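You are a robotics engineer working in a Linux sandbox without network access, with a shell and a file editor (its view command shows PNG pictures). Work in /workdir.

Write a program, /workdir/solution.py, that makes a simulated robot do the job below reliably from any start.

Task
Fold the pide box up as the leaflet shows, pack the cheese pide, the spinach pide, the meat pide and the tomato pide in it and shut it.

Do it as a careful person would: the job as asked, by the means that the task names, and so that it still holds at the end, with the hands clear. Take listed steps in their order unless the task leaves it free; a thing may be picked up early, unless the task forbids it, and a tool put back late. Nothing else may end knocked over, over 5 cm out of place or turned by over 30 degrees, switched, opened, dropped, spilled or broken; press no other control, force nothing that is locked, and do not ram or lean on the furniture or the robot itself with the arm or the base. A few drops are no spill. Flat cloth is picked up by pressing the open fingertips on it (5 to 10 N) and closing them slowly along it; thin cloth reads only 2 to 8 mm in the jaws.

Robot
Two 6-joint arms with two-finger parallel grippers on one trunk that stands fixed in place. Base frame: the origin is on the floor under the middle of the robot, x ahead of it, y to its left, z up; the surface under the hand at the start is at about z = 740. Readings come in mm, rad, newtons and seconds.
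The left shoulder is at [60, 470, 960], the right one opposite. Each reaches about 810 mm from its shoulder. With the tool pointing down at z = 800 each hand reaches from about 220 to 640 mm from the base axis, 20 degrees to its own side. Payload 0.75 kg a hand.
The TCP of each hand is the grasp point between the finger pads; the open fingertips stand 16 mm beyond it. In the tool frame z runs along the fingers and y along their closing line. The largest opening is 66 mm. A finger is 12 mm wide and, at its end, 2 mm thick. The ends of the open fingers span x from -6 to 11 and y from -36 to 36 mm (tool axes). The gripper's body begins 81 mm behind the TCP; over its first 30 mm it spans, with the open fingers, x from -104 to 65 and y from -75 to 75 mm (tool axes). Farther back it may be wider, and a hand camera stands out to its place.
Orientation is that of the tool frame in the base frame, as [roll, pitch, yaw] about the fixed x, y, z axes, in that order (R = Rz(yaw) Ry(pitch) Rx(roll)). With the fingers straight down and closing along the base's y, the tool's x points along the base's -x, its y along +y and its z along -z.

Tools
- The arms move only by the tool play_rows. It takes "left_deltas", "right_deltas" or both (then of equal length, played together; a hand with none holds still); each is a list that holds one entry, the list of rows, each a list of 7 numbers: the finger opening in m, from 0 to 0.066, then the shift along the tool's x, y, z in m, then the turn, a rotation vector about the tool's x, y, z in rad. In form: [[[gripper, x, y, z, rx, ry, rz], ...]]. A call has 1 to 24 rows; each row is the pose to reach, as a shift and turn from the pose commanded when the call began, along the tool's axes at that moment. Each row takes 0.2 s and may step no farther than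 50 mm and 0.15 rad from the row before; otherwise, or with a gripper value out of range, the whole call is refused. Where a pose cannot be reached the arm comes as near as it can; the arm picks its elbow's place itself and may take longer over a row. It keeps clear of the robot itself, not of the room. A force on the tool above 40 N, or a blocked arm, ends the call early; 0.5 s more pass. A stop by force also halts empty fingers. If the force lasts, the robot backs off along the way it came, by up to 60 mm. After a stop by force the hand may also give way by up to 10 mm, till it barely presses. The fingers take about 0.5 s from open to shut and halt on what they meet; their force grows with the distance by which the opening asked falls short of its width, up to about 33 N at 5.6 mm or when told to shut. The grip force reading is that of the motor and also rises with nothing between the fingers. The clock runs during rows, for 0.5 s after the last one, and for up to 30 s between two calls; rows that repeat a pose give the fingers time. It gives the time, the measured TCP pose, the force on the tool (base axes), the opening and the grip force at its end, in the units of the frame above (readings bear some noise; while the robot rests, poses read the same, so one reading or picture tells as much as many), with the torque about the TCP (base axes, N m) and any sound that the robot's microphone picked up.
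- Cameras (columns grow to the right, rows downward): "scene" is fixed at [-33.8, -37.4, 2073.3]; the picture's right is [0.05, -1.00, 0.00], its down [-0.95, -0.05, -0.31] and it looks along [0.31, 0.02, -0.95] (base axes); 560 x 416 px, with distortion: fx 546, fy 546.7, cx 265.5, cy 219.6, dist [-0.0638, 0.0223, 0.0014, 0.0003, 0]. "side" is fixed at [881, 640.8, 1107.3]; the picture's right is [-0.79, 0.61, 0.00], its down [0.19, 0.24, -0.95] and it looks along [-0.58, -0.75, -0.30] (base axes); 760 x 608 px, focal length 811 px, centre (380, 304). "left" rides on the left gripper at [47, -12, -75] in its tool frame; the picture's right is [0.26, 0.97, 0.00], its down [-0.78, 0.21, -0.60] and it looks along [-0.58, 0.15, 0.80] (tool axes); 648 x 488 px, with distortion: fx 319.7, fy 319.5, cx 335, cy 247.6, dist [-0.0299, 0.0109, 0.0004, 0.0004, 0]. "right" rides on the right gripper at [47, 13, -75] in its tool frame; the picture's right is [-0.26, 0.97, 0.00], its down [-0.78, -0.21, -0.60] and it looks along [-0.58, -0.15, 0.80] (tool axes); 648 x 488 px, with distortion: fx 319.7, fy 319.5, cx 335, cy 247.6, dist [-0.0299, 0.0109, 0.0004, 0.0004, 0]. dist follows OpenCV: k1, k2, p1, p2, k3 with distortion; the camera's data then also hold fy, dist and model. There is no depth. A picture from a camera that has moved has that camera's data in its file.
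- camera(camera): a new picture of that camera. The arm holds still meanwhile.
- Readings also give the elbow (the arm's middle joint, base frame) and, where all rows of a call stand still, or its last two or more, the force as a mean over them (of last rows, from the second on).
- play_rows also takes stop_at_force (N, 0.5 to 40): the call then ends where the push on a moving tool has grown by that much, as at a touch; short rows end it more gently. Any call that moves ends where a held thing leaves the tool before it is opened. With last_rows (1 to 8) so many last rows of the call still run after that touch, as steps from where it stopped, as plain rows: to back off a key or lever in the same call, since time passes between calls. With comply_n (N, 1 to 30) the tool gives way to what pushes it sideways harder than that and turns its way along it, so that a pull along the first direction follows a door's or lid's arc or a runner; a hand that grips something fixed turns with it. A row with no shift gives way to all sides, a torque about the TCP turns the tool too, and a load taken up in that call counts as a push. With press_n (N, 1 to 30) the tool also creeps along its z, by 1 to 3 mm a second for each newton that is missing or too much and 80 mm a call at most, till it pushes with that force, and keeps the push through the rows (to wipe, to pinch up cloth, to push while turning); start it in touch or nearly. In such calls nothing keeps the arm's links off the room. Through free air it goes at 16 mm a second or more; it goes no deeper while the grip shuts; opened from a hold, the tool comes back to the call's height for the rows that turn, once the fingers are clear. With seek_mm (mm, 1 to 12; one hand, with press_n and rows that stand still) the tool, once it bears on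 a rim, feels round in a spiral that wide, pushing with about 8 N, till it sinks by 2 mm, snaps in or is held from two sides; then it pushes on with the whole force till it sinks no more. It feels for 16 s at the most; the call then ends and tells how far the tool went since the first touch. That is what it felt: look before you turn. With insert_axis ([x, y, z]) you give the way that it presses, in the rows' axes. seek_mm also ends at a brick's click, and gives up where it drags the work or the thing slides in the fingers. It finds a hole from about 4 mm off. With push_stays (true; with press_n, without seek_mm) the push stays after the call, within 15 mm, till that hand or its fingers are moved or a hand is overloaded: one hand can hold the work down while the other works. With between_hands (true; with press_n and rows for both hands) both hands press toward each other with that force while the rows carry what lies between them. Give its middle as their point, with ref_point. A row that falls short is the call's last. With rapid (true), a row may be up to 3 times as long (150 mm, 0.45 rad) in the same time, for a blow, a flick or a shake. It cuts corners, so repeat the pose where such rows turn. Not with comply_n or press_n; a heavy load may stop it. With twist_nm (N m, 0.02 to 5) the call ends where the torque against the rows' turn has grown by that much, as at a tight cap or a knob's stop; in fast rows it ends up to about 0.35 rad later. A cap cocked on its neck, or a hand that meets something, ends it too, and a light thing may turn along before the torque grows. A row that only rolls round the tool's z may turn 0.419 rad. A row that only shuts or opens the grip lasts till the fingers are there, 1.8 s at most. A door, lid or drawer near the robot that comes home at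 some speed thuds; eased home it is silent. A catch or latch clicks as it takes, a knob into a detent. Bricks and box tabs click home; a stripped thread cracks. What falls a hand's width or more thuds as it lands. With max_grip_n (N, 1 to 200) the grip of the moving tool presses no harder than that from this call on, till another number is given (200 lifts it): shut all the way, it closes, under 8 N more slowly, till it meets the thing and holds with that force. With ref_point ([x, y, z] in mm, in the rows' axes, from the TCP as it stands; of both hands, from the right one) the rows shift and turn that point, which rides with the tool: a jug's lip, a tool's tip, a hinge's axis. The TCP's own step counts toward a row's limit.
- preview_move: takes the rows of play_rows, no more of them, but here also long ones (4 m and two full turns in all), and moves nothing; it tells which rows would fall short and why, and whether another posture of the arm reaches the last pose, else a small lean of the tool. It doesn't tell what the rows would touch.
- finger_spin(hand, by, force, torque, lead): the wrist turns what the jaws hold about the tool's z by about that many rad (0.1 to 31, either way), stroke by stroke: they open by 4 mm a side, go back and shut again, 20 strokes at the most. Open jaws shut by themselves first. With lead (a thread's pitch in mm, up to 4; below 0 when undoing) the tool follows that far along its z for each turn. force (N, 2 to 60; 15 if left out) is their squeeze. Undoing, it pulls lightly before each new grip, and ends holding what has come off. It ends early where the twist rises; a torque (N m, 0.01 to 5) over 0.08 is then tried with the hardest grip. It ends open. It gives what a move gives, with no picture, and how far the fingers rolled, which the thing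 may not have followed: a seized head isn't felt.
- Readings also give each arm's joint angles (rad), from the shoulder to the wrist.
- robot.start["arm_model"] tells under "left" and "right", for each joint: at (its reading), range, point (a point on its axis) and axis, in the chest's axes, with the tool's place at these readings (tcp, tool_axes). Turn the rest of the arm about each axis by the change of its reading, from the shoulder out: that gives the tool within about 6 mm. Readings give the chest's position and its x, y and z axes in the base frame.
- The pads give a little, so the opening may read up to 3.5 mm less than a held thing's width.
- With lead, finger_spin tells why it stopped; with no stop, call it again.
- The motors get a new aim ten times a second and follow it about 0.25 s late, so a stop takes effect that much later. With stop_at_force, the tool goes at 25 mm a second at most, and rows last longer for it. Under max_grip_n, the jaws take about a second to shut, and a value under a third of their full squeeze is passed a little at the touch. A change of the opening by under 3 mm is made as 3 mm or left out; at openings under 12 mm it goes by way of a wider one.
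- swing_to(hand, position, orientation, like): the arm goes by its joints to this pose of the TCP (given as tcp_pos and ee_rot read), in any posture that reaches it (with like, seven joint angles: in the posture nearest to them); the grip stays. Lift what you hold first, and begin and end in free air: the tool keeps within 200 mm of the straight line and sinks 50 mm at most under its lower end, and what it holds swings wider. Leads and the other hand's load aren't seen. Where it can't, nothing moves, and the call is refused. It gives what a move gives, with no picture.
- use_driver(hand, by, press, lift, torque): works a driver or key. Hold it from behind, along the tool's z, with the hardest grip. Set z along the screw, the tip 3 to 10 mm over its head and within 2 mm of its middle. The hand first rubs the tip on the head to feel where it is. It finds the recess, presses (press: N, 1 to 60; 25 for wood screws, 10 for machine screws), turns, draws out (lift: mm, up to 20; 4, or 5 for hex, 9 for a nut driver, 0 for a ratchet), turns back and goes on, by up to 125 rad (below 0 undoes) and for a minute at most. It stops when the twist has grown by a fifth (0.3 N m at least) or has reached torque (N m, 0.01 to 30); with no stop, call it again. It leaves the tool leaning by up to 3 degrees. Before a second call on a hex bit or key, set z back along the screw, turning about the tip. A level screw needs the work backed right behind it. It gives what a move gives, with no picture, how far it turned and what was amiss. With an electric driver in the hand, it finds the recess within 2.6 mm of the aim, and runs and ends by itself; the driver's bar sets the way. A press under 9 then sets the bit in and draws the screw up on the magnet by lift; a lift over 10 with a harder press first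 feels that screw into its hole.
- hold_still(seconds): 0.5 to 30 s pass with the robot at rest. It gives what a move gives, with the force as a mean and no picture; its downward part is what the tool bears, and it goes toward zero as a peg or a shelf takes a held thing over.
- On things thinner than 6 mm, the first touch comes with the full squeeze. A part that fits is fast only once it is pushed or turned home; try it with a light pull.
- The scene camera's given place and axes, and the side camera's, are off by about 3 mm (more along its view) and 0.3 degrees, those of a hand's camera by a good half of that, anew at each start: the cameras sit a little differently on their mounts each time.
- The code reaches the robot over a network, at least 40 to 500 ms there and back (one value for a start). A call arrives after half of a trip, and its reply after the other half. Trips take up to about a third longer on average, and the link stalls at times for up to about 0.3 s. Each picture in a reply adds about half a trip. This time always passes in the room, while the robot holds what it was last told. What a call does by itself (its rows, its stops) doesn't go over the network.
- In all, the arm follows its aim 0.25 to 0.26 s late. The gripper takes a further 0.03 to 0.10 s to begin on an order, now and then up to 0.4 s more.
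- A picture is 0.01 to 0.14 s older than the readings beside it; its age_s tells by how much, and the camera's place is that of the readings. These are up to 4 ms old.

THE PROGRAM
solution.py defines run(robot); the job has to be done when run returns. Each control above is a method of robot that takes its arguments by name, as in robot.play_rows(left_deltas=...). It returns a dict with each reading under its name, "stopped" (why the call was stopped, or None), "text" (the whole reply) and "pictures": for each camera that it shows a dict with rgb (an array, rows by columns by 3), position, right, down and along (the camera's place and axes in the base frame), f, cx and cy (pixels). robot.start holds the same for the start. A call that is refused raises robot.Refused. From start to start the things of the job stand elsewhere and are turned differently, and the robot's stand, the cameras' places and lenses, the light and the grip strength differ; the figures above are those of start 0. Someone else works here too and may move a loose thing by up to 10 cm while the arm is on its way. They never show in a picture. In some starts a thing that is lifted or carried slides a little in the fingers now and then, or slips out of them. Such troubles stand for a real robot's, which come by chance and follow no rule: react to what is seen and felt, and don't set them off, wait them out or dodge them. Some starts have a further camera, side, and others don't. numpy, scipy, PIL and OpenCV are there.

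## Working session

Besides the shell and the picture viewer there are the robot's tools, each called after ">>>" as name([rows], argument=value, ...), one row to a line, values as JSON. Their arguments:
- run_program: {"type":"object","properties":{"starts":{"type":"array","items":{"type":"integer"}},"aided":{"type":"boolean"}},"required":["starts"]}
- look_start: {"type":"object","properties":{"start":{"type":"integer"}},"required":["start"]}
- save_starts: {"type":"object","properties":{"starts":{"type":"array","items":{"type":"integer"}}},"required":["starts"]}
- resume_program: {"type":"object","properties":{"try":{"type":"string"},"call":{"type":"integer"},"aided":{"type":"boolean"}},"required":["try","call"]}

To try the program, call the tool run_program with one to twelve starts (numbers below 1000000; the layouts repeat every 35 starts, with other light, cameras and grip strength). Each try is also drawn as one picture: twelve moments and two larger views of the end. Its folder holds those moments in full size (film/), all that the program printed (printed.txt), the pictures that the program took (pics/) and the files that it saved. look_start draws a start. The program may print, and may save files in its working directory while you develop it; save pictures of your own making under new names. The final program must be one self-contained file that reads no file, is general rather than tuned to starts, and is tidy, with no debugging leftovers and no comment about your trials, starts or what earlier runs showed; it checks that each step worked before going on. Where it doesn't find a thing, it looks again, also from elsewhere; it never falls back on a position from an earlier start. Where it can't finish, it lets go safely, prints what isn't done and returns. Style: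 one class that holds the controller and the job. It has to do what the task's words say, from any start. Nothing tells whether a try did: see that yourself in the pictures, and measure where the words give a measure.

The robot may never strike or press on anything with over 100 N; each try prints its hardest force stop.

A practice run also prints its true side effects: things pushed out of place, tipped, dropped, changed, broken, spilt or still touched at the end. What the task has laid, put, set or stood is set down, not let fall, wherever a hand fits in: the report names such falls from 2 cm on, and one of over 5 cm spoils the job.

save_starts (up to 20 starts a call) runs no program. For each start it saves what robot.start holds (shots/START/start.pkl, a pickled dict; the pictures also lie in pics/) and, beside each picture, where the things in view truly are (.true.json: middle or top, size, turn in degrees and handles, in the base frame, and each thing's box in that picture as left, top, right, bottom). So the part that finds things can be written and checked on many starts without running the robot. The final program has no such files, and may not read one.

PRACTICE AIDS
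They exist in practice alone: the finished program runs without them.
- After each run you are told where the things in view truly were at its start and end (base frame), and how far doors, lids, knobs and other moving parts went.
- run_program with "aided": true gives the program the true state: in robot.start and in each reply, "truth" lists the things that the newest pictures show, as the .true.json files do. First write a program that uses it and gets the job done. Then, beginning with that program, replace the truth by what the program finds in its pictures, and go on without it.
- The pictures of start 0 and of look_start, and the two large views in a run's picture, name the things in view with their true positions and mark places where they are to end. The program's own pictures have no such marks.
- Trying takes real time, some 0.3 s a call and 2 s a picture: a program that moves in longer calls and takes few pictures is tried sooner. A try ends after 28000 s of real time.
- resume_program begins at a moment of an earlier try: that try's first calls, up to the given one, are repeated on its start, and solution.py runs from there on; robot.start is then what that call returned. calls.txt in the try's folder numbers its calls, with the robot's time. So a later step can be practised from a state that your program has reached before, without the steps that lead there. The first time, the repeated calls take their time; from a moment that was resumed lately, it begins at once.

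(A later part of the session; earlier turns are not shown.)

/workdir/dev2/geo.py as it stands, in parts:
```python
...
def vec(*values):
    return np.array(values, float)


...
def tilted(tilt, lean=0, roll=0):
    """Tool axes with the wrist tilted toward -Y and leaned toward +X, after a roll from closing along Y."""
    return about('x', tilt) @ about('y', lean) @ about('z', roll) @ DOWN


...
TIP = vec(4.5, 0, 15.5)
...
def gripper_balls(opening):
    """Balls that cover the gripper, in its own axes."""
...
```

```bash
cd /workdir/dev2 && sed -n 448p job.py | cut -c1-140; cat > t40.py <<'E'
from geo import *
def balls(tip,tool,op,f=0):
    P=vec(*tip)-tool@(TIP+vec(0,f*op/2,0))
    return [(P+tool@c,r) for c,r in gripper_balls(op)]+[(P-tool[:,2]*z,r) for z,r in ((115,38),(150,45),(200,52))]
R=balls((38,-78,21),tilted(-1.4),9.5,1)
for path in (((-10,70,48),(-80,-20,75),(-80,-97,63)),((-10,70,48),(-80,-20,86),(-80,-78,74),(-80,-97,63))):
    out=[]
    for k,(a,b) in enumerate(zip(path,path[1:])):
        for t in np.linspace(0,1,5)[1:]:
            tool=tilted(-45-25*t,-2*t) if k==0 else tilted(-70,-2)
            L=balls(vec(*a)+t*(vec(*b)-vec(*a)),tool,0)
            d,i,j=min((np.linalg.norm(c-C)-r-Q,i,j) for i,(c,r) in enumerate(L) for j,(C,Q) in enumerate(R)); out.append((round(d),i,j))
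    print(out)
E
python t40.py
```

```text
        self.lift('left', 70, 66)
[(100, 8, 20), (94, 3, 18), (88, 4, 1), (79, 4, 1), (67, 6, 1), (55, 7, 1), (43, 9, 1), (33, 9, 1)]
[(100, 8, 20), (93, 7, 20), (85, 3, 1), (75, 3, 1), (66, 5, 1), (58, 6, 1), (49, 7, 1), (41, 8, 1), (38, 9, 1), (36, 9, 1), (34, 9, 1), (33, 9, 1)]
```

>>> run_program(starts=[98,18,140,143,146,149,152,155,158,161,164,167])

```text
start 98: the program ran to its end; ended at 953 s after 438 calls; force stops 0; side effects: none; picture: runs/089_start98/film.png
truly, at the start (base frame, mm): pide box middle [342.0, -70.0, 741.0], turned 5.0 degrees; cheese pide middle [567.0, 263.0, 763.0], turned -86.0 degrees; pide box inside top [341.0, -68.0, 743.0], turned 5.0 degrees; spinach pide middle [568.0, 109.0, 762.0], turned -91.0 degrees; meat pide middle [570.0, -45.0, 762.0], turned -87.0 degrees; tomato pide middle [571.0, -199.0, 763.0], turned -92.0 degrees; pide box wall top middle [353.0, -208.0, 741.0], turned to -0.0 degrees (shut 90.0, open 0.0); pide box front wall middle [351.0, -180.0, 741.0], turned to -0.0 degrees (shut 90.0, open 0.0); pide box inner wall middle [355.0, -234.0, 741.0], turned to -0.0 degrees (shut 90.0, open 0.0); pide box right front ear middle [486.0, -171.0, 741.0], turned to -0.0 degrees (shut 90.0, open 0.0); pide box left front ear middle [216.0, -193.0, 741.0], turned to -0.0 degrees (shut 90.0, open 0.0); pide box right side middle [477.0, -59.0, 741.0], turned to 0.0 degrees (shut 90.0, open 0.0); pide box left side middle [206.0, -81.0, 741.0], turned to 0.0 degrees (shut 90.0, open 0.0); pide box lid middle [324.0, 146.0, 741.0], turned to 0.0 degrees (shut 90.0, open 0.0); pide box lid flap middle [316.0, 246.0, 741.0], turned to 0.0 degrees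 (shut 90.0, open 0.0); pide box left lid wing middle [199.0, 138.0, 741.0], turned to 0.0 degrees (shut 90.0, open 0.0)
truly, at the end (base frame, mm): pide box middle [335.0, -20.0, 741.0], turned 1.0 degrees; cheese pide middle [408.0, -13.0, 754.0], turned -90.0 degrees; pide box inside top [335.0, -19.0, 743.0], turned 1.0 degrees; spinach pide middle [259.0, -16.0, 753.0], turned -89.0 degrees; meat pide middle [366.0, -16.0, 753.0], turned -89.0 degrees; tomato pide middle [314.0, -16.0, 754.0], turned -91.0 degrees; pide box wall top middle [336.0, -104.0, 790.0], turned to 86.9 degrees (shut 90.0, open 0.0); pide box left front ear middle [255.0, -105.0, 765.0], turned to 89.6 degrees (shut 90.0, open 0.0); mosaic lamp shade middle [420.0, 700.0, 799.0], turned -90.0 degrees; pide box front wall middle [336.0, -107.0, 766.0], turned to 89.4 degrees (shut 90.0, open 0.0); pide box inner wall middle [336.0, -100.0, 766.0], turned to 92.4 degrees (shut 90.0, open 0.0); pide box lid flap middle [336.0, -95.0, 763.0], turned to 84.8 degrees (shut 90.0, open 0.0); pide box right front ear middle [418.0, -103.0, 765.0], turned to 89.6 degrees (shut 90.0, open 0.0); pide box left side middle [224.0, -22.0, 766.0], turned to 91.2 degrees (shut 90.0, open 0.0); pide box lid middle [335.0, -13.0, 786.0], turned to 94.7 degrees (shut 90.0, open 0.0); pide box left lid wing middle [230.0, -17.0, 768.0], turned to 96.9 degrees (shut 90.0, open 0.0)
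truly, parts that move: pide box wall top turns from 90 (shut) to 0 (open) degrees: -0 at the start, -0.6 to 90.7 on the way, 86.9 at the end; pide box front wall turns from 90 (shut) to 0 (open) degrees: -0 at the start, -0.3 to 90.7 on the way, 89.4 at the end; pide box inner wall turns from 90 (shut) to 0 (open) degrees: -0 at the start, -0 to 123.6 on the way, 92.4 at the end; pide box right front ear turns from 90 (shut) to 0 (open) degrees: -0 at the start, -20.9 to 154.8 on the way, 89.6 at the end; pide box left front ear turns from 90 (shut) to 0 (open) degrees: -0 at the start, -21.6 to 158.1 on the way, 89.6 at the end; pide box right side turns from 90 (shut) to 0 (open) degrees: 0 at the start, -0.1 to 143.9 on the way, 91.2 at the end; pide box left side turns from 90 (shut) to 0 (open) degrees: 0 at the start, 0 to 143 on the way, 91.2 at the end; pide box lid turns from 90 (shut) to 0 (open) degrees: 0 at the start, -0.9 to 94.7 on the way, 94.7 at the end
Could not fold the near wing: the fold has not held
The box is folded, packed and shut.

start 18: the program ran to its end; ended at 861 s after 451 calls; force stops 0; side effects: none; picture: runs/089_start18/film.png
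truly, at the start (base frame, mm): pide box middle [273.0, 7.0, 741.0], turned -14.0 degrees; cheese pide middle [516.0, 233.0, 763.0], turned -87.0 degrees; pide box inside top [274.0, 9.0, 743.0], turned -14.0 degrees; spinach pide middle [517.0, 79.0, 762.0], turned -92.0 degrees; meat pide middle [518.0, -75.0, 762.0], turned -88.0 degrees; tomato pide middle [519.0, -229.0, 763.0], turned -93.0 degrees; mosaic lamp shade middle [370.0, 700.0, 799.0], turned -90.0 degrees; pide box right front ear middle [378.0, -134.0, 741.0], turned to -0.0 degrees (shut 90.0, open 0.0); pide box front wall middle [247.0, -100.0, 741.0], turned to -0.0 degrees (shut 90.0, open 0.0); pide box wall top middle [240.0, -127.0, 741.0], turned to -0.0 degrees (shut 90.0, open 0.0); pide box right side middle [405.0, -25.0, 741.0], turned to 0.0 degrees (shut 90.0, open 0.0); pide box inner wall middle [234.0, -153.0, 741.0], turned to -0.0 degrees (shut 90.0, open 0.0); brass shade ring middle [300.0, 820.0, 747.0], turned -90.0 degrees; pide board middle [517.0, 2.0, 746.0], turned -90.0 degrees; pide box right back ear middle [431.0, 82.0, 741.0], turned to 0.0 degrees (shut 90.0, open 0.0); pide box back wall middle [299.0, 115.0, 741.0], turned to -0.0 degrees (shut 90.0, open 0.0)
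truly, at the end (base frame, mm): pide box middle [339.0, -8.0, 741.0], turned 1.0 degrees; cheese pide middle [411.0, 0.0, 754.0], turned -91.0 degrees; pide box inside top [339.0, -6.0, 743.0], turned 1.0 degrees; spinach pide middle [264.0, -3.0, 753.0], turned -90.0 degrees; meat pide middle [370.0, -5.0, 753.0], turned -89.0 degrees; tomato pide middle [317.0, -8.0, 754.0], turned -90.0 degrees; mosaic lamp shade middle [370.0, 700.0, 799.0], turned -90.0 degrees; pide box wall top middle [341.0, -92.0, 790.0], turned to 86.0 degrees (shut 90.0, open 0.0); pide box front wall middle [341.0, -95.0, 766.0], turned to 89.4 degrees (shut 90.0, open 0.0); pide box inner wall middle [340.0, -88.0, 766.0], turned to 93.2 degrees (shut 90.0, open 0.0); pide box lid flap middle [340.0, -83.0, 766.0], turned to 85.7 degrees (shut 90.0, open 0.0); pide box right front ear middle [423.0, -90.0, 765.0], turned to 89.6 degrees (shut 90.0, open 0.0); pide box left side middle [228.0, -10.0, 766.0], turned to 91.1 degrees (shut 90.0, open 0.0); pide box lid middle [339.0, -1.0, 787.0], turned to 94.0 degrees (shut 90.0, open 0.0); pide box back wall middle [337.0, 80.0, 766.0], turned to 87.5 degrees (shut 90.0, open 0.0); pide box left lid wing middle [232.0, -6.0, 769.0], turned to 91.1 degrees (shut 90.0, open 0.0)
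truly, parts that move: pide box right front ear turns from 90 (shut) to 0 (open) degrees: -0 at the start, -21.1 to 155.5 on the way, 89.6 at the end; pide box front wall turns from 90 (shut) to 0 (open) degrees: -0 at the start, -0.3 to 90.8 on the way, 89.4 at the end; pide box wall top turns from 90 (shut) to 0 (open) degrees: -0 at the start, -0.2 to 90.4 on the way, 86 at the end; pide box right side turns from 90 (shut) to 0 (open) degrees: 0 at the start, -0.1 to 142.3 on the way, 90.1 at the end; pide box inner wall turns from 90 (shut) to 0 (open) degrees: -0 at the start, -0.1 to 123.4 on the way, 93.2 at the end; pide box right back ear turns from 90 (shut) to 0 (open) degrees: 0 at the start, -17.2 to 149.4 on the way, 89.4 at the end; pide box back wall turns from 90 (shut) to 0 (open) degrees: -0 at the start, -0.6 to 90.6 on the way, 87.5 at the end; pide box lid turns from 90 (shut) to 0 (open) degrees: 0 at the start, -0.5 to 94 on the way, 94 at the end
The box is folded, packed and shut.

start 140: the program ran to its end; ended at 798 s after 425 calls; force stops 0; side effects: none; picture: runs/089_start140/film.png
truly, at the start (base frame, mm): pide box middle [307.0, -75.0, 741.0], turned 21.0 degrees; cheese pide middle [562.0, 227.0, 763.0], turned -86.0 degrees; pide box inside top [306.0, -73.0, 743.0], turned 21.0 degrees; spinach pide middle [565.0, 73.0, 762.0], turned -91.0 degrees; meat pide middle [567.0, -81.0, 762.0], turned -87.0 degrees; tomato pide middle [569.0, -235.0, 763.0], turned -92.0 degrees; pide box wall top middle [356.0, -204.0, 741.0], turned to -0.0 degrees (shut 90.0, open 0.0); pide box inner wall middle [365.0, -229.0, 741.0], turned to -0.0 degrees (shut 90.0, open 0.0); pide box front wall middle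 [346.0, -178.0, 741.0], turned to -0.0 degrees (shut 90.0, open 0.0); pide box right front ear middle [473.0, -132.0, 741.0], turned to -0.0 degrees (shut 90.0, open 0.0); pide box left front ear middle [220.0, -228.0, 741.0], turned to -0.0 degrees (shut 90.0, open 0.0); pide box right side middle [433.0, -27.0, 741.0], turned to 0.0 degrees (shut 90.0, open 0.0); pide box left side middle [180.0, -123.0, 741.0], turned to 0.0 degrees (shut 90.0, open 0.0); pide box back wall middle [267.0, 29.0, 741.0], turned to -0.0 degrees (shut 90.0, open 0.0); pide box lid middle [230.0, 127.0, 741.0], turned to -0.0 degrees (shut 90.0, open 0.0); pide box right back ear middle [394.0, 76.0, 741.0], turned to 0.0 degrees (shut 90.0, open 0.0)
truly, at the end (base frame, mm): pide box middle [338.0, -12.0, 741.0], turned 2.0 degrees; cheese pide middle [410.0, -5.0, 754.0], turned -90.0 degrees; pide box inside top [338.0, -10.0, 743.0], turned 2.0 degrees; spinach pide middle [261.0, -11.0, 753.0], turned -89.0 degrees; meat pide middle [368.0, -8.0, 753.0], turned -89.0 degrees; tomato pide middle [316.0, -12.0, 754.0], turned -89.0 degrees; pide box wall top middle [340.0, -96.0, 790.0], turned to 85.9 degrees (shut 90.0, open 0.0); pide box left front ear middle [259.0, -98.0, 765.0], turned to 89.6 degrees (shut 90.0, open 0.0); mosaic lamp shade middle [420.0, 700.0, 799.0], turned -90.0 degrees; pide box front wall middle [340.0, -99.0, 766.0], turned to 89.4 degrees (shut 90.0, open 0.0); pide box inner wall middle [340.0, -92.0, 766.0], turned to 93.3 degrees (shut 90.0, open 0.0); pide box lid flap middle [340.0, -87.0, 763.0], turned to 84.8 degrees (shut 90.0, open 0.0); pide box right front ear middle [422.0, -93.0, 765.0], turned to 89.6 degrees (shut 90.0, open 0.0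); pide box left side middle [227.0, -15.0, 766.0], turned to 91.3 degrees (shut 90.0, open 0.0); pide box lid middle [338.0, -5.0, 786.0], turned to 94.8 degrees (shut 90.0, open 0.0); pide box left lid wing middle [231.0, -10.0, 767.0], turned to 91.1 degrees (shut 90.0, open 0.0)
truly, parts that move: pide box wall top turns from 90 (shut) to 0 (open) degrees: -0 at the start, -0.5 to 90.5 on the way, 85.9 at the end; pide box inner wall turns from 90 (shut) to 0 (open) degrees: -0 at the start, -0 to 123.6 on the way, 93.3 at the end; pide box front wall turns from 90 (shut) to 0 (open) degrees: -0 at the start, -0.3 to 91.1 on the way, 89.4 at the end; pide box right front ear turns from 90 (shut) to 0 (open) degrees: -0 at the start, -22.7 to 155.7 on the way, 89.6 at the end; pide box left front ear turns from 90 (shut) to 0 (open) degrees: -0 at the start, -22.5 to 157.3 on the way, 89.6 at the end; pide box right side turns from 90 (shut) to 0 (open) degrees: 0 at the start, -0.1 to 143 on the way, 90.8 at the end; pide box left side turns from 90 (shut) to 0 (open) degrees: 0 at the start, 0 to 143.9 on the way, 91.3 at the end; pide box back wall turns from 90 (shut) to 0 (open) degrees: -0 at the start, -0.2 to 90.5 on the way, 87.5 at the end
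The box is folded, packed and shut.

start 143: the program ran to its end; ended at 938 s after 419 calls; force stops 0; side effects: none; picture: runs/089_start143/film.png
truly, at the start (base frame, mm): pide box middle [325.0, 60.0, 741.0], turned 1.0 degrees; cheese pide middle [545.0, 286.0, 763.0], turned -83.0 degrees; pide box inside top [325.0, 62.0, 743.0], turned 1.0 degrees; spinach pide middle [556.0, 132.0, 762.0], turned -88.0 degrees; meat pide middle [566.0, -22.0, 762.0], turned -84.0 degrees; tomato pide middle [576.0, -175.0, 763.0], turned -89.0 degrees; pide box back wall middle [324.0, 171.0, 741.0], turned to -0.0 degrees (shut 90.0, open 0.0); pide box lid middle [323.0, 276.0, 741.0], turned to 0.0 degrees (shut 90.0, open 0.0); pide box right back ear middle [459.0, 172.0, 741.0], turned to 0.0 degrees (shut 90.0, open 0.0); pide box right lid wing middle [448.0, 281.0, 741.0], turned to 0.0 degrees (shut 90.0, open 0.0); pide box lid flap middle [322.0, 377.0, 741.0], turned to 0.0 degrees (shut 90.0, open 0.0); pide box right side middle [461.0, 61.0, 741.0], turned to 0.0 degrees (shut 90.0, open 0.0); pide box left back ear middle [188.0, 169.0, 741.0], turned to 0.0 degrees (shut 90.0, open 0.0); pide box left lid wing middle [197.0, 278.0, 741.0], turned to 0.0 degrees (shut 90.0, open 0.0); pide box left side middle [189.0, 59.0, 741.0], turned to 0.0 degrees (shut 90.0, open 0.0); pide board middle [561.0, 55.0, 746.0], turned -86.0 degrees
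truly, at the end (base frame, mm): pide box middle [345.0, -8.0, 741.0], turned 2.0 degrees; cheese pide middle [417.0, 0.0, 754.0], turned -88.0 degrees; pide box inside top [345.0, -6.0, 743.0], turned 2.0 degrees; spinach pide middle [271.0, -3.0, 753.0], turned -88.0 degrees; meat pide middle [376.0, -4.0, 753.0], turned -88.0 degrees; tomato pide middle [325.0, -5.0, 754.0], turned -90.0 degrees; pide box wall top middle [348.0, -91.0, 790.0], turned to 85.3 degrees (shut 90.0, open 0.0); pide box left front ear middle [266.0, -94.0, 765.0], turned to 89.6 degrees (shut 90.0, open 0.0); pide box front wall middle [348.0, -94.0, 766.0], turned to 89.4 degrees (shut 90.0, open 0.0); pide box inner wall middle [348.0, -87.0, 767.0], turned to 93.9 degrees (shut 90.0, open 0.0); pide box lid flap middle [348.0, -83.0, 763.0], turned to 84.8 degrees (shut 90.0, open 0.0); mosaic lamp shade middle [420.0, 750.0, 799.0], turned -90.0 degrees; pide box right front ear middle [430.0, -87.0, 765.0], turned to 89.6 degrees (shut 90.0, open 0.0); pide box left side middle [234.0, -12.0, 766.0], turned to 91.2 degrees (shut 90.0, open 0.0); pide box back wall middle [341.0, 80.0, 766.0], turned to 87.5 degrees (shut 90.0, open 0.0); pide box left lid wing middle [238.0, -7.0, 768.0], turned to 92.1 degrees (shut 90.0, open 0.0)
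truly, parts that move: pide box back wall turns from 90 (shut) to 0 (open) degrees: -0 at the start, -0.8 to 90.5 on the way, 87.5 at the end; pide box lid turns from 90 (shut) to 0 (open) degrees: 0 at the start, -0.8 to 94.8 on the way, 94.8 at the end; pide box right back ear turns from 90 (shut) to 0 (open) degrees: 0 at the start, -20.2 to 150.6 on the way, 89.5 at the end; pide box right lid wing turns from 90 (shut) to 0 (open) degrees: 0 at the start, 0 to 172 on the way, 92.8 at the end; pide box lid flap turns from 90 (shut) to 0 (open) degrees: 0 at the start, -15 to 109.4 on the way, 84.8 at the end; pide box right side turns from 90 (shut) to 0 (open) degrees: 0 at the start, -0.1 to 143.3 on the way, 91.3 at the end; pide box left back ear turns from 90 (shut) to 0 (open) degrees: 0 at the start, -9.2 to 150.4 on the way, 89.5 at the end; pide box left lid wing turns from 90 (shut) to 0 (open) degrees: 0 at the start, 0 to 172 on the way, 92.1 at the end
The box is folded, packed and shut.

start 146: the program ran to its end; ended at 971 s after 457 calls; force stops 0; side effects: none; picture: runs/089_start146/film.png
truly, at the start (base frame, mm): pide box middle [383.0, -133.0, 741.0], turned 22.0 degrees; cheese pide middle [588.0, 212.0, 763.0], turned -83.0 degrees; pide box inside top [383.0, -131.0, 743.0], turned 22.0 degrees; spinach pide middle [600.0, 58.0, 762.0], turned -88.0 degrees; meat pide middle [612.0, -95.0, 762.0], turned -84.0 degrees; tomato pide middle [624.0, -249.0, 763.0], turned -89.0 degrees; pide box lid middle [301.0, 67.0, 741.0], turned to -0.0 degrees (shut 90.0, open 0.0); pide box lid flap middle [262.0, 160.0, 741.0], turned to 0.0 degrees (shut 90.0, open 0.0); pide box right lid wing middle [416.0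, 118.0, 741.0], turned to 0.0 degrees (shut 90.0, open 0.0); pide box back wall middle [341.0, -30.0, 741.0], turned to -0.0 degrees (shut 90.0, open 0.0); pide box right back ear middle [466.0, 21.0, 741.0], turned to 0.0 degrees (shut 90.0, open 0.0); pide box left side middle [258.0, -185.0, 741.0], turned to 0.0 degrees (shut 90.0, open 0.0); pide box left lid wing middle [183.0, 22.0, 741.0], turned to 0.0 degrees (shut 90.0, open 0.0); pide box left back ear middle [216.0, -83.0, 741.0], turned to 0.0 degrees (shut 90.0, open 0.0); pide box front wall middle [426.0, -235.0, 741.0], turned to -0.0 degrees (shut 90.0, open 0.0); pide box left front ear middle [301.0, -289.0, 741.0], turned to -0.0 degrees (shut 90.0, open 0.0)
truly, at the end (base frame, mm): pide box middle [345.0, -10.0, 741.0], turned 3.0 degrees; cheese pide middle [418.0, 0.0, 754.0], turned -88.0 degrees; pide box inside top [345.0, -8.0, 743.0], turned 3.0 degrees; spinach pide middle [272.0, -6.0, 753.0], turned -88.0 degrees; meat pide middle [377.0, -5.0, 753.0], turned -86.0 degrees; tomato pide middle [324.0, -8.0, 754.0], turned -88.0 degrees; pide box wall top middle [350.0, -93.0, 790.0], turned to 85.9 degrees (shut 90.0, open 0.0); mosaic lamp shade middle [470.0, 650.0, 799.0], turned -90.0 degrees; pide box left front ear middle [268.0, -98.0, 765.0], turned to 89.6 degrees (shut 90.0, open 0.0); pide box front wall middle [350.0, -97.0, 766.0], turned to 89.4 degrees (shut 90.0, open 0.0); pide box inner wall middle [349.0, -89.0, 766.0], turned to 93.3 degrees (shut 90.0, open 0.0); pide box lid flap middle [349.0, -85.0, 773.0], turned to 87.8 degrees (shut 90.0, open 0.0); pide box right front ear middle [431.0, -89.0, 765.0], turned to 89.6 degrees (shut 90.0, open 0.0); pide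 box left lid wing middle [239.0, -12.0, 772.0], turned to 92.9 degrees (shut 90.0, open 0.0); pide box left side middle [234.0, -16.0, 766.0], turned to 91.2 degrees (shut 90.0, open 0.0); pide box lid middle [345.0, -3.0, 791.0], turned to 91.6 degrees (shut 90.0, open 0.0)
truly, parts that move: pide box lid turns from 90 (shut) to 0 (open) degrees: -0 at the start, -0.7 to 91.7 on the way, 91.6 at the end; pide box lid flap turns from 90 (shut) to 0 (open) degrees: 0 at the start, -17 to 108.9 on the way, 87.8 at the end; pide box right lid wing turns from 90 (shut) to 0 (open) degrees: 0 at the start, 0 to 172 on the way, 92.1 at the end; pide box back wall turns from 90 (shut) to 0 (open) degrees: -0 at the start, -1.3 to 90.6 on the way, 87.3 at the end; pide box right back ear turns from 90 (shut) to 0 (open) degrees: 0 at the start, -21.3 to 151.6 on the way, 89.5 at the end; pide box left side turns from 90 (shut) to 0 (open) degrees: 0 at the start, -0.1 to 143.8 on the way, 91.2 at the end; pide box left lid wing turns from 90 (shut) to 0 (open) degrees: 0 at the start, 0 to 172 on the way, 92.9 at the end; pide box left back ear turns from 90 (shut) to 0 (open) degrees: 0 at the start, -21.5 to 153.5 on the way, 89.5 at the end
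The box is folded, packed and shut.

start 149: the program ran to its end; ended at 827 s after 429 calls; force stops 0; side effects: none; picture: runs/089_start149/film.png
truly, at the start (base frame, mm): pide box middle [331.0, -30.0, 741.0], turned 15.0 degrees; cheese pide middle [574.0, 198.0, 763.0], turned -87.0 degrees; pide box inside top [330.0, -28.0, 743.0], turned 15.0 degrees; spinach pide middle [575.0, 44.0, 762.0], turned -92.0 degrees; meat pide middle [576.0, -110.0, 762.0], turned -88.0 degrees; tomato pide middle [577.0, -264.0, 763.0], turned -93.0 degrees; pide box back wall middle [303.0, 78.0, 741.0], turned to -0.0 degrees (shut 90.0, open 0.0); pide box inner wall middle [373.0, -189.0, 741.0], turned to -0.0 degrees (shut 90.0, open 0.0); pide box wall top middle [366.0, -163.0, 741.0], turned to -0.0 degrees (shut 90.0, open 0.0); pide box lid middle [276.0, 180.0, 741.0], turned to 0.0 degrees (shut 90.0, open 0.0); pide box front wall middle [359.0, -137.0, 741.0], turned to -0.0 degrees (shut 90.0, open 0.0); pide box right back ear middle [434.0, 111.0, 741.0], turned to 0.0 degrees (shut 90.0, open 0.0); pide box right lid wing middle [397.0, 215.0, 741.0], turned to 0.0 degrees (shut 90.0, open 0.0); pide box left front ear middle [228.0, -173.0, 741.0], turned to -0.0 degrees (shut 90.0, open 0.0); pide box right side middle [462.0, 5.0, 741.0], turned to 0.0 degrees (shut 90.0, open 0.0); pide box right front ear middle [490.0, -104.0, 741.0], turned to -0.0 degrees (shut 90.0, open 0.0)
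truly, at the end (base frame, mm): pide box middle [334.0, -10.0, 741.0], turned 0.0 degrees; cheese pide middle [409.0, -5.0, 754.0], turned -92.0 degrees; pide box inside top [334.0, -8.0, 743.0], turned 0.0 degrees; spinach pide middle [260.0, -6.0, 753.0], turned -89.0 degrees; meat pide middle [367.0, -7.0, 753.0], turned -91.0 degrees; tomato pide middle [313.0, -9.0, 754.0], turned -90.0 degrees; mosaic lamp shade middle [420.0, 600.0, 799.0], turned -90.0 degrees; pide box wall top middle [334.0, -93.0, 790.0], turned to 85.8 degrees (shut 90.0, open 0.0); pide box left front ear middle [252.0, -94.0, 765.0], turned to 89.6 degrees (shut 90.0, open 0.0); pide box front wall middle [334.0, -97.0, 766.0], turned to 89.4 degrees (shut 90.0, open 0.0); pide box inner wall middle [334.0, -90.0, 766.0], turned to 93.4 degrees (shut 90.0, open 0.0); pide box lid flap middle [334.0, -85.0, 763.0], turned to 84.8 degrees (shut 90.0, open 0.0); pide box right front ear middle [416.0, -93.0, 765.0], turned to 89.6 degrees (shut 90.0, open 0.0); pide box back wall middle [333.0, 78.0, 766.0], turned to 87.5 degrees (shut 90.0, open 0.0); pide box left back ear middle [249.0, 73.0, 765.0], turned to 89.5 degrees (shut 90.0, open 0.0); pide box left side middle [223.0, -11.0, 766.0], turned to 91.2 degrees (shut 90.0, open 0.0)
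truly, parts that move: pide box back wall turns from 90 (shut) to 0 (open) degrees: -0 at the start, -0.7 to 90.6 on the way, 87.5 at the end; pide box inner wall turns from 90 (shut) to 0 (open) degrees: -0 at the start, -0 to 122.5 on the way, 93.4 at the end; pide box wall top turns from 90 (shut) to 0 (open) degrees: -0 at the start, -0.5 to 89.9 on the way, 85.8 at the end; pide box lid turns from 90 (shut) to 0 (open) degrees: 0 at the start, -2 to 94.8 on the way, 94.8 at the end; pide box front wall turns from 90 (shut) to 0 (open) degrees: -0 at the start, -0.3 to 90.7 on the way, 89.4 at the end; pide box right back ear turns from 90 (shut) to 0 (open) degrees: 0 at the start, -14.9 to 146.1 on the way, 89.5 at the end; pide box right lid wing turns from 90 (shut) to 0 (open) degrees: 0 at the start, -0.1 to 172 on the way, 90.2 at the end; pide box left front ear turns from 90 (shut) to 0 (open) degrees: -0 at the start, -22.3 to 156.5 on the way, 89.6 at the end
The box is folded, packed and shut.

start 152: the program ran to its end; ended at 840 s after 441 calls; force stops 0; side effects: none; picture: runs/089_start152/film.png
truly, at the start (base frame, mm): pide box middle [311.0, 27.0, 741.0], turned 30.0 degrees; cheese pide middle [548.0, 225.0, 763.0], turned -84.0 degrees; pide box inside top [311.0, 28.0, 743.0], turned 30.0 degrees; spinach pide middle [556.0, 71.0, 762.0], turned -89.0 degrees; meat pide middle [563.0, -83.0, 762.0], turned -85.0 degrees; tomato pide middle [571.0, -237.0, 763.0], turned -90.0 degrees; pide box inner wall middle [395.0, -116.0, 741.0], turned to -0.0 degrees (shut 90.0, open 0.0); pide box wall top middle [381.0, -93.0, 741.0], turned to -0.0 degrees (shut 90.0, open 0.0); pide box front wall middle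 [367.0, -69.0, 741.0], turned to -0.0 degrees (shut 90.0, open 0.0); pide box left front ear middle [251.0, -139.0, 741.0], turned to 0.0 degrees (shut 90.0, open 0.0); pide box right back ear middle [373.0, 190.0, 741.0], turned to 0.0 degrees (shut 90.0, open 0.0); pide box back wall middle [256.0, 123.0, 741.0], turned to -0.0 degrees (shut 90.0, open 0.0); pide box right side middle [429.0, 95.0, 741.0], turned to 0.0 degrees (shut 90.0, open 0.0); pide box right front ear middle [485.0, -2.0, 741.0], turned to -0.0 degrees (shut 90.0, open 0.0); pide box right lid wing middle [309.0, 280.0, 741.0], turned to 0.0 degrees (shut 90.0, open 0.0); pide box lid middle [202.0, 214.0, 741.0], turned to 0.0 degrees (shut 90.0, open 0.0)
truly, at the end (base frame, mm): pide box middle [357.0, -21.0, 741.0], turned 2.0 degrees; cheese pide middle [432.0, -12.0, 754.0], turned -88.0 degrees; pide box inside top [357.0, -19.0, 743.0], turned 2.0 degrees; spinach pide middle [284.0, -17.0, 753.0], turned -88.0 degrees; meat pide middle [391.0, -17.0, 753.0], turned -88.0 degrees; tomato pide middle [337.0, -21.0, 754.0], turned -88.0 degrees; pide box left front ear middle [278.0, -107.0, 765.0], turned to 89.6 degrees (shut 90.0, open 0.0); pide box wall top middle [360.0, -104.0, 790.0], turned to 84.3 degrees (shut 90.0, open 0.0); pide box front wall middle [360.0, -107.0, 766.0], turned to 89.4 degrees (shut 90.0, open 0.0); pide box inner wall middle [360.0, -100.0, 767.0], turned to 94.8 degrees (shut 90.0, open 0.0); pide box lid flap middle [360.0, -96.0, 763.0], turned to 84.9 degrees (shut 90.0, open 0.0); mosaic lamp shade middle [420.0, 750.0, 799.0], turned -90.0 degrees; pide box right front ear middle [442.0, -101.0, 765.0], turned to 89.6 degrees (shut 90.0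, open 0.0); pide box left side middle [246.0, -25.0, 766.0], turned to 91.2 degrees (shut 90.0, open 0.0); pide box left lid wing middle [250.0, -20.0, 767.0], turned to 91.4 degrees (shut 90.0, open 0.0); pide box lid middle [357.0, -14.0, 786.0], turned to 94.8 degrees (shut 90.0, open 0.0)
truly, parts that move: pide box inner wall turns from 90 (shut) to 0 (open) degrees: -0 at the start, -0 to 122.9 on the way, 94.8 at the end; pide box wall top turns from 90 (shut) to 0 (open) degrees: -0 at the start, -0.1 to 88.6 on the way, 84.3 at the end; pide box front wall turns from 90 (shut) to 0 (open) degrees: -0 at the start, -0.3 to 91 on the way, 89.4 at the end; pide box left front ear turns from 90 (shut) to 0 (open) degrees: 0 at the start, -21.9 to 157.5 on the way, 89.6 at the end; pide box right back ear turns from 90 (shut) to 0 (open) degrees: 0 at the start, -20.3 to 148.5 on the way, 89.5 at the end; pide box back wall turns from 90 (shut) to 0 (open) degrees: -0 at the start, -1.1 to 90.6 on the way, 87.5 at the end; pide box right side turns from 90 (shut) to 0 (open) degrees: 0 at the start, -0.1 to 143.3 on the way, 91.3 at the end; pide box right front ear turns from 90 (shut) to 0 (open) degrees: -0 at the start, -21.4 to 155 on the way, 89.6 at the end
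Could not fold the flap: the fold has not held
The box is folded, packed and shut.

start 155: the program ran to its end; ended at 1022 s after 507 calls; force stops 0; side effects: none; picture: runs/089_start155/film.png
truly, at the start (base frame, mm): pide box middle [290.0, -111.0, 741.0], turned -4.0 degrees; cheese pide middle [525.0, 196.0, 763.0], turned -86.0 degrees; pide box inside top [290.0, -109.0, 743.0], turned -4.0 degrees; spinach pide middle [527.0, 42.0, 762.0], turned -91.0 degrees; meat pide middle [529.0, -112.0, 762.0], turned -87.0 degrees; tomato pide middle [531.0, -266.0, 763.0], turned -92.0 degrees; pide box lid middle [305.0, 105.0, 741.0], turned to 0.0 degrees (shut 90.0, open 0.0); pide box lid flap middle [312.0, 206.0, 741.0], turned to 0.0 degrees (shut 90.0, open 0.0); pide box right lid wing middle [430.0, 99.0, 741.0], turned to 0.0 degrees (shut 90.0, open 0.0); pide box back wall middle [297.0, 0.0, 741.0], turned to -0.0 degrees (shut 90.0, open 0.0); pide box right front ear middle [417.0, -232.0, 741.0], turned to -0.0 degrees (shut 90.0, open 0.0); pide box front wall middle [282.0, -221.0, 741.0], turned to -0.0 degrees (shut 90.0, open 0.0); pide box left lid wing middle [179.0, 117.0, 741.0], turned to 0.0 degrees (shut 90.0, open 0.0); pide box wall top middle [280.0, -249.0, 741.0], turned to -0.0 degrees (shut 90.0, open 0.0); pide box right back ear middle [432.0, -10.0, 741.0], turned to 0.0 degrees (shut 90.0, open 0.0); pide box inner wall middle [278.0, -275.0, 741.0], turned to -0.0 degrees (shut 90.0, open 0.0)
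truly, at the end (base frame, mm): pide box middle [338.0, -37.0, 741.0], turned -2.0 degrees; cheese pide middle [412.0, -33.0, 754.0], turned -92.0 degrees; pide box inside top [338.0, -35.0, 743.0], turned -2.0 degrees; spinach pide middle [266.0, -28.0, 753.0], turned -93.0 degrees; meat pide middle [370.0, -35.0, 753.0], turned -94.0 degrees; tomato pide middle [317.0, -34.0, 754.0], turned -92.0 degrees; mosaic lamp shade middle [370.0, 650.0, 799.0], turned -90.0 degrees; pide box wall top middle [336.0, -120.0, 789.0], turned to 91.2 degrees (shut 90.0, open 0.0); pide box front wall middle [336.0, -124.0, 766.0], turned to 89.5 degrees (shut 90.0, open 0.0); pide box inner wall middle [336.0, -117.0, 766.0], turned to 89.3 degrees (shut 90.0, open 0.0); pide box lid flap middle [336.0, -113.0, 763.0], turned to 83.3 degrees (shut 90.0, open 0.0); pide box right front ear middle [418.0, -123.0, 765.0], turned to 89.6 degrees (shut 90.0, open 0.0); pide box lid middle [339.0, -30.0, 786.0], turned to 94.8 degrees (shut 90.0, open 0.0); pide box left side middle [227.0, -34.0, 766.0], turned to 91.0 degrees (shut 90.0, open 0.0); pide box left lid wing middle [231.0, -29.0, 768.0], turned to 89.1 degrees (shut 90.0, open 0.0)
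truly, parts that move: pide box lid turns from 90 (shut) to 0 (open) degrees: 0 at the start, -0.6 to 94.8 on the way, 94.8 at the end; pide box lid flap turns from 90 (shut) to 0 (open) degrees: 0 at the start, -14.9 to 110.1 on the way, 83.3 at the end; pide box right lid wing turns from 90 (shut) to 0 (open) degrees: 0 at the start, 0 to 172 on the way, 88.7 at the end; pide box back wall turns from 90 (shut) to 0 (open) degrees: -0 at the start, -1.3 to 90.6 on the way, 87.5 at the end; pide box right front ear turns from 90 (shut) to 0 (open) degrees: -0 at the start, -21.7 to 155.1 on the way, 89.6 at the end; pide box front wall turns from 90 (shut) to 0 (open) degrees: -0 at the start, -0.3 to 91.5 on the way, 89.5 at the end; pide box left lid wing turns from 90 (shut) to 0 (open) degrees: 0 at the start, 0 to 172 on the way, 89.1 at the end; pide box wall top turns from 90 (shut) to 0 (open) degrees: -0 at the start, -0.5 to 91.3 on the way, 91.2 at the end
Could not shut the lid: it has sprung open
Could not shut the lid: a wing has caught on a wall
Could not shut the lid: a wing has caught on a wall
The box is folded, packed and shut.

start 158: the program ran to its end; ended at 825 s after 443 calls; force stops 0; side effects: none; picture: runs/089_start158/film.png
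truly, at the start (base frame, mm): pide box middle [273.0, 7.0, 741.0], turned -14.0 degrees; cheese pide middle [516.0, 233.0, 763.0], turned -87.0 degrees; pide box inside top [274.0, 9.0, 743.0], turned -14.0 degrees; spinach pide middle [517.0, 79.0, 762.0], turned -92.0 degrees; meat pide middle [518.0, -75.0, 762.0], turned -88.0 degrees; tomato pide middle [519.0, -229.0, 763.0], turned -93.0 degrees; pide box back wall middle [299.0, 115.0, 741.0], turned to -0.0 degrees (shut 90.0, open 0.0); pide box lid middle [324.0, 217.0, 741.0], turned to 0.0 degrees (shut 90.0, open 0.0); pide box right front ear middle [378.0, -134.0, 741.0], turned to -0.0 degrees (shut 90.0, open 0.0); pide box right back ear middle [431.0, 82.0, 741.0], turned to 0.0 degrees (shut 90.0, open 0.0); pide box wall top middle [240.0, -127.0, 741.0], turned to -0.0 degrees (shut 90.0, open 0.0); pide box front wall middle [247.0, -100.0, 741.0], turned to -0.0 degrees (shut 90.0, open 0.0); pide box right lid wing middle [447.0, 191.0, 741.0], turned to 0.0 degrees (shut 90.0, open 0.0); pide box inner wall middle [234.0, -153.0, 741.0], turned to -0.0 degrees (shut 90.0, open 0.0); pide box left back ear middle [168.0, 146.0, 741.0], turned to 0.0 degrees (shut 90.0, open 0.0); pide box left lid wing middle [203.0, 250.0, 741.0], turned to 0.0 degrees (shut 90.0, open 0.0)
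truly, at the end (base frame, mm): pide box middle [339.0, -2.0, 741.0], turned 3.0 degrees; cheese pide middle [411.0, 8.0, 754.0], turned -89.0 degrees; pide box inside top [339.0, 0.0, 743.0], turned 3.0 degrees; spinach pide middle [265.0, 0.0, 753.0], turned -88.0 degrees; meat pide middle [368.0, 2.0, 753.0], turned -89.0 degrees; tomato pide middle [318.0, -3.0, 754.0], turned -88.0 degrees; mosaic lamp shade middle [370.0, 700.0, 799.0], turned -90.0 degrees; pide box wall top middle [343.0, -86.0, 790.0], turned to 85.5 degrees (shut 90.0, open 0.0); pide box front wall middle [343.0, -89.0, 766.0], turned to 89.4 degrees (shut 90.0, open 0.0); pide box inner wall middle [343.0, -82.0, 767.0], turned to 93.7 degrees (shut 90.0, open 0.0); pide box lid flap middle [343.0, -77.0, 763.0], turned to 84.9 degrees (shut 90.0, open 0.0); pide box back wall middle [334.0, 85.0, 766.0], turned to 87.5 degrees (shut 90.0, open 0.0); pide box left back ear middle [251.0, 77.0, 765.0], turned to 89.5 degrees (shut 90.0, open 0.0); pide box left side middle [228.0, -8.0, 766.0], turned to 91.2 degrees (shut 90.0, open 0.0)
truly, parts that move: pide box back wall turns from 90 (shut) to 0 (open) degrees: -0 at the start, -1.1 to 90.6 on the way, 87.5 at the end; pide box lid turns from 90 (shut) to 0 (open) degrees: 0 at the start, -0.6 to 94.8 on the way, 94.8 at the end; pide box right front ear turns from 90 (shut) to 0 (open) degrees: -0 at the start, -21.2 to 155.2 on the way, 89.6 at the end; pide box right back ear turns from 90 (shut) to 0 (open) degrees: 0 at the start, -18.5 to 149.2 on the way, 89.5 at the end; pide box wall top turns from 90 (shut) to 0 (open) degrees: -0 at the start, -0.6 to 89.7 on the way, 85.5 at the end; pide box front wall turns from 90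 (shut) to 0 (open) degrees: -0 at the start, -0.3 to 91.4 on the way, 89.4 at the end; pide box right lid wing turns from 90 (shut) to 0 (open) degrees: 0 at the start, 0 to 172 on the way, 91.1 at the end; pide box inner wall turns from 90 (shut) to 0 (open) degrees: -0 at the start, -0 to 124.6 on the way, 93.7 at the end
The box is folded, packed and shut.

start 161: the program ran to its end; ended at 859 s after 453 calls; force stops 0; side effects: none; picture: runs/089_start161/film.png
truly, at the start (base frame, mm): pide box middle [359.0, -170.0, 741.0], turned 3.0 degrees; cheese pide middle [610.0, 103.0, 763.0], turned -84.0 degrees; pide box inside top [359.0, -168.0, 743.0], turned 3.0 degrees; spinach pide middle [617.0, -51.0, 762.0], turned -89.0 degrees; meat pide middle [623.0, -205.0, 762.0], turned -85.0 degrees; tomato pide middle [630.0, -359.0, 763.0], turned -90.0 degrees; pide box lid middle [348.0, 46.0, 741.0], turned to 0.0 degrees (shut 90.0, open 0.0); pide box lid flap middle [343.0, 147.0, 741.0], turned to 0.0 degrees (shut 90.0, open 0.0); pide box back wall middle [354.0, -59.0, 741.0], turned to -0.0 degrees (shut 90.0, open 0.0); pide box right lid wing middle [473.0, 56.0, 741.0], turned to 0.0 degrees (shut 90.0, open 0.0); pide box left lid wing middle [223.0, 43.0, 741.0], turned to 0.0 degrees (shut 90.0, open 0.0); pide box wall top middle [366.0, -308.0, 741.0], turned to -0.0 degrees (shut 90.0, open 0.0); pide box front wall middle [365.0, -280.0, 741.0], turned to -0.0 degrees (shut 90.0, open 0.0); pide box inner wall middle [368.0, -334.0, 741.0], turned to -0.0 degrees (shut 90.0, open 0.0); pide box left front ear middle [229.0, -289.0, 741.0], turned to -0.0 degrees (shut 90.0, open 0.0); pide box right back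 ear middle [489.0, -53.0, 741.0], turned to 0.0 degrees (shut 90.0, open 0.0)
truly, at the end (base frame, mm): pide box middle [335.0, -11.0, 741.0], turned 1.0 degrees; cheese pide middle [408.0, 0.0, 754.0], turned -89.0 degrees; pide box inside top [335.0, -9.0, 743.0], turned 1.0 degrees; spinach pide middle [259.0, -6.0, 753.0], turned -90.0 degrees; meat pide middle [367.0, -5.0, 753.0], turned -89.0 degrees; tomato pide middle [314.0, -7.0, 754.0], turned -90.0 degrees; mosaic lamp shade middle [470.0, 600.0, 799.0], turned -90.0 degrees; pide box wall top middle [338.0, -94.0, 790.0], turned to 87.3 degrees (shut 90.0, open 0.0); pide box left front ear middle [256.0, -96.0, 765.0], turned to 89.6 degrees (shut 90.0, open 0.0); pide box front wall middle [338.0, -98.0, 766.0], turned to 89.4 degrees (shut 90.0, open 0.0); pide box inner wall middle [337.0, -91.0, 766.0], turned to 92.4 degrees (shut 90.0, open 0.0); pide box lid flap middle [337.0, -86.0, 771.0], turned to 86.7 degrees (shut 90.0, open 0.0); pide box right front ear middle [419.0, -92.0, 765.0], turned to 89.6 degrees (shut 90.0, open 0.0); brass shade ring middle [400.0, 720.0, 747.0], turned -90.0 degrees; pide box left side middle [224.0, -14.0, 766.0], turned to 91.2 degrees (shut 90.0, open 0.0); pide box left lid wing middle [229.0, -10.0, 772.0], turned to 91.9 degrees (shut 90.0, open 0.0)
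truly, parts that move: pide box lid turns from 90 (shut) to 0 (open) degrees: 0 at the start, -0.6 to 92.3 on the way, 92.2 at the end; pide box lid flap turns from 90 (shut) to 0 (open) degrees: 0 at the start, -15.4 to 109.1 on the way, 86.7 at the end; pide box back wall turns from 90 (shut) to 0 (open) degrees: -0 at the start, -1 to 90.6 on the way, 87.3 at the end; pide box right lid wing turns from 90 (shut) to 0 (open) degrees: 0 at the start, 0 to 172 on the way, 92.1 at the end; pide box left lid wing turns from 90 (shut) to 0 (open) degrees: 0 at the start, 0 to 172 on the way, 91.9 at the end; pide box wall top turns from 90 (shut) to 0 (open) degrees: -0 at the start, -0.3 to 90.6 on the way, 87.3 at the end; pide box front wall turns from 90 (shut) to 0 (open) degrees: -0 at the start, -0.3 to 90.7 on the way, 89.4 at the end; pide box inner wall turns from 90 (shut) to 0 (open) degrees: -0 at the start, -0 to 124 on the way, 92.4 at the end
The box is folded, packed and shut.

start 164: the program ran to its end; ended at 862 s after 450 calls; force stops 1, the hardest at 40 N; side effects: none; picture: runs/089_start164/film.png
truly, at the start (base frame, mm): pide box middle [287.0, 70.0, 741.0], turned 30.0 degrees; cheese pide middle [532.0, 99.0, 763.0], turned -92.0 degrees; pide box inside top [286.0, 71.0, 743.0], turned 30.0 degrees; spinach pide middle [518.0, -54.0, 762.0], turned -97.0 degrees; meat pide middle [504.0, -207.0, 762.0], turned -93.0 degrees; tomato pide middle [489.0, -361.0, 763.0], turned -98.0 degrees; pide box right side middle [405.0, 137.0, 741.0], turned to 0.0 degrees (shut 90.0, open 0.0); pide box back wall middle [232.0, 166.0, 741.0], turned to -0.0 degrees (shut 90.0, open 0.0); pide box right back ear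 middle [350.0, 232.0, 741.0], turned to 0.0 degrees (shut 90.0, open 0.0); pide box inner wall middle [369.0, -74.0, 741.0], turned to -0.0 degrees (shut 90.0, open 0.0); pide box front wall middle [342.0, -27.0, 741.0], turned to -0.0 degrees (shut 90.0, open 0.0); pide box wall top middle [356.0, -50.0, 741.0], turned to -0.0 degrees (shut 90.0, open 0.0); pide box right front ear middle [461.0, 39.0, 741.0], turned to -0.0 degrees (shut 90.0, open 0.0); pide box left front ear middle [225.0, -95.0, 741.0], turned to -0.0 degrees (shut 90.0, open 0.0); pide box lid middle [180.0, 257.0, 741.0], turned to -0.0 degrees (shut 90.0, open 0.0); pide box left side middle [169.0, 2.0, 741.0], turned to 0.0 degrees (shut 90.0, open 0.0)
truly, at the end (base frame, mm): pide box middle [338.0, -2.0, 741.0], turned 2.0 degrees; cheese pide middle [413.0, 6.0, 754.0], turned -91.0 degrees; pide box inside top [338.0, 0.0, 743.0], turned 2.0 degrees; spinach pide middle [266.0, -4.0, 753.0], turned -89.0 degrees; meat pide middle [371.0, 3.0, 753.0], turned -88.0 degrees; tomato pide middle [319.0, 1.0, 754.0], turned -89.0 degrees; pide box wall top middle [341.0, -86.0, 790.0], turned to 86.3 degrees (shut 90.0, open 0.0); pide box left front ear middle [259.0, -88.0, 765.0], turned to 89.6 degrees (shut 90.0, open 0.0); pide box front wall middle [341.0, -89.0, 766.0], turned to 89.4 degrees (shut 90.0, open 0.0); pide box inner wall middle [341.0, -82.0, 766.0], turned to 92.8 degrees (shut 90.0, open 0.0); pide box lid flap middle [341.0, -77.0, 763.0], turned to 84.9 degrees (shut 90.0, open 0.0); pide box right front ear middle [423.0, -83.0, 765.0], turned to 89.6 degrees (shut 90.0, open 0.0); pide board middle [514.0, -131.0, 746.0], turned -95.0 degrees; pide box back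 wall middle [336.0, 86.0, 766.0], turned to 87.5 degrees (shut 90.0, open 0.0); pide box left back ear middle [252.0, 79.0, 765.0], turned to 89.5 degrees (shut 90.0, open 0.0); pide box left side middle [227.0, -6.0, 766.0], turned to 91.3 degrees (shut 90.0, open 0.0)
truly, parts that move: pide box right side turns from 90 (shut) to 0 (open) degrees: 0 at the start, -0.1 to 143.8 on the way, 91.3 at the end; pide box back wall turns from 90 (shut) to 0 (open) degrees: -0 at the start, -1.3 to 90.5 on the way, 87.5 at the end; pide box right back ear turns from 90 (shut) to 0 (open) degrees: 0 at the start, -21.5 to 147.8 on the way, 89.5 at the end; pide box inner wall turns from 90 (shut) to 0 (open) degrees: -0 at the start, -0 to 126.1 on the way, 92.8 at the end; pide box front wall turns from 90 (shut) to 0 (open) degrees: -0 at the start, -0.2 to 92.1 on the way, 89.4 at the end; pide box wall top turns from 90 (shut) to 0 (open) degrees: -0 at the start, -0.9 to 90.4 on the way, 86.3 at the end; pide box right front ear turns from 90 (shut) to 0 (open) degrees: -0 at the start, -22.1 to 154 on the way, 89.6 at the end; pide box left front ear turns from 90 (shut) to 0 (open) degrees: -0 at the start, -21.4 to 157.5 on the way, 89.6 at the end
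Could not fold and lock the front wall: stopped in row 5 (right hand): the force on the tool passed its limit at 40 N (the readings are from after the stop); the commanded pose is now the measured one
The box is folded, packed and shut.

start 167: the program ran to its end; ended at 840 s after 428 calls; force stops 0; side effects: none; picture: runs/089_start167/film.png
truly, at the start (base frame, mm): pide box middle [317.0, -50.0, 741.0], turned 9.0 degrees; cheese pide middle [566.0, 306.0, 763.0], turned -85.0 degrees; pide box inside top [317.0, -48.0, 743.0], turned 9.0 degrees; spinach pide middle [570.0, 152.0, 762.0], turned -90.0 degrees; meat pide middle [574.0, -2.0, 762.0], turned -86.0 degrees; tomato pide middle [578.0, -156.0, 763.0], turned -91.0 degrees; pide box right lid wing middle [405.0, 187.0, 741.0], turned to 0.0 degrees (shut 90.0, open 0.0); pide box lid middle [281.0, 163.0, 741.0], turned to 0.0 degrees (shut 90.0, open 0.0); pide box right back ear middle [433.0, 81.0, 741.0], turned to 0.0 degrees (shut 90.0, open 0.0); pide box back wall middle [299.0, 59.0, 741.0], turned to -0.0 degrees (shut 90.0, open 0.0); pide box lid flap middle [265.0, 263.0, 741.0], turned to 0.0 degrees (shut 90.0, open 0.0); pide box front wall middle [335.0, -159.0, 741.0], turned to -0.0 degrees (shut 90.0, open 0.0); pide board middle [572.0, 75.0, 746.0], turned -88.0 degrees; pide box wall top middle [340.0, -186.0, 741.0], turned to -0.0 degrees (shut 90.0, open 0.0); pide box right side middle [451.0, -28.0, 741.0], turned to 0.0 degrees (shut 90.0, open 0.0); pide box inner wall middle [344.0, -213.0, 741.0], turned to -0.0 degrees (shut 90.0, open 0.0)
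truly, at the end (base frame, mm): pide box middle [335.0, -4.0, 741.0], turned 1.0 degrees; cheese pide middle [410.0, 0.0, 754.0], turned -91.0 degrees; pide box inside top [335.0, -3.0, 743.0], turned 1.0 degrees; spinach pide middle [262.0, -3.0, 753.0], turned -88.0 degrees; meat pide middle [368.0, 1.0, 753.0], turned -90.0 degrees; tomato pide middle [313.0, -4.0, 754.0], turned -89.0 degrees; mosaic lamp shade middle [420.0, 700.0, 799.0], turned -90.0 degrees; pide box wall top middle [337.0, -88.0, 790.0], turned to 85.2 degrees (shut 90.0, open 0.0); pide box left front ear middle [255.0, -90.0, 765.0], turned to 89.6 degrees (shut 90.0, open 0.0); pide box front wall middle [337.0, -91.0, 766.0], turned to 89.4 degrees (shut 90.0, open 0.0); pide box inner wall middle [336.0, -84.0, 767.0], turned to 94.0 degrees (shut 90.0, open 0.0); pide box lid flap middle [336.0, -79.0, 763.0], turned to 84.9 degrees (shut 90.0, open 0.0); pide box right front ear middle [418.0, -86.0, 765.0], turned to 89.6 degrees (shut 90.0, open 0.0); pide box back wall middle [333.0, 83.0, 766.0], turned to 87.5 degrees (shut 90.0, open 0.0); pide box left side middle [224.0, -7.0, 766.0], turned to 91.3 degrees (shut 90.0, open 0.0); pide box lid middle [335.0, 3.0, 786.0], turned to 94.7 degrees (shut 90.0, open 0.0)
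truly, parts that move: pide box right lid wing turns from 90 (shut) to 0 (open) degrees: 0 at the start, 0 to 170.9 on the way, 90.4 at the end; pide box lid turns from 90 (shut) to 0 (open) degrees: 0 at the start, -0.6 to 94.8 on the way, 94.7 at the end; pide box right back ear turns from 90 (shut) to 0 (open) degrees: 0 at the start, -18.6 to 150.2 on the way, 89.5 at the end; pide box back wall turns from 90 (shut) to 0 (open) degrees: -0 at the start, -0.5 to 90.6 on the way, 87.5 at the end; pide box lid flap turns from 90 (shut) to 0 (open) degrees: 0 at the start, -14.9 to 108.6 on the way, 84.9 at the end; pide box front wall turns from 90 (shut) to 0 (open) degrees: -0 at the start, -0.3 to 91.9 on the way, 89.4 at the end; pide box wall top turns from 90 (shut) to 0 (open) degrees: -0 at the start, -0.6 to 89.6 on the way, 85.2 at the end; pide box right side turns from 90 (shut) to 0 (open) degrees: 0 at the start, 0 to 142.8 on the way, 91.3 at the end
The box is folded, packed and shut.
```

```bash
cd /workdir/runs; for s in 98 18 140 143 146 149 152 155 158 161 164 167; do d=$(ls -d *_start$s | tail -1); echo "== $d"; cut -c1-220 $d/printed.txt; done
```

```text
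== 089_start98
Could not fold the near wing: the fold has not held
The box is folded, packed and shut.
== 089_start18
The box is folded, packed and shut.
== 089_start140
The box is folded, packed and shut.
== 089_start143
The box is folded, packed and shut.
== 089_start146
The box is folded, packed and shut.
== 089_start149
The box is folded, packed and shut.
== 089_start152
Could not fold the flap: the fold has not held
The box is folded, packed and shut.
== 089_start155
Could not shut the lid: it has sprung open
Could not shut the lid: a wing has caught on a wall
Could not shut the lid: a wing has caught on a wall
The box is folded, packed and shut.
== 089_start158
The box is folded, packed and shut.
== 089_start161
The box is folded, packed and shut.
== 089_start164
Could not fold and lock the front wall: stopped in row 5 (right hand): the force on the tool passed its limit at 40 N (the readings are from after the stop); the commanded pose is now the measured one
The box is folded, packed and shut.
== 089_start167
The box is folded, packed and shut.
```

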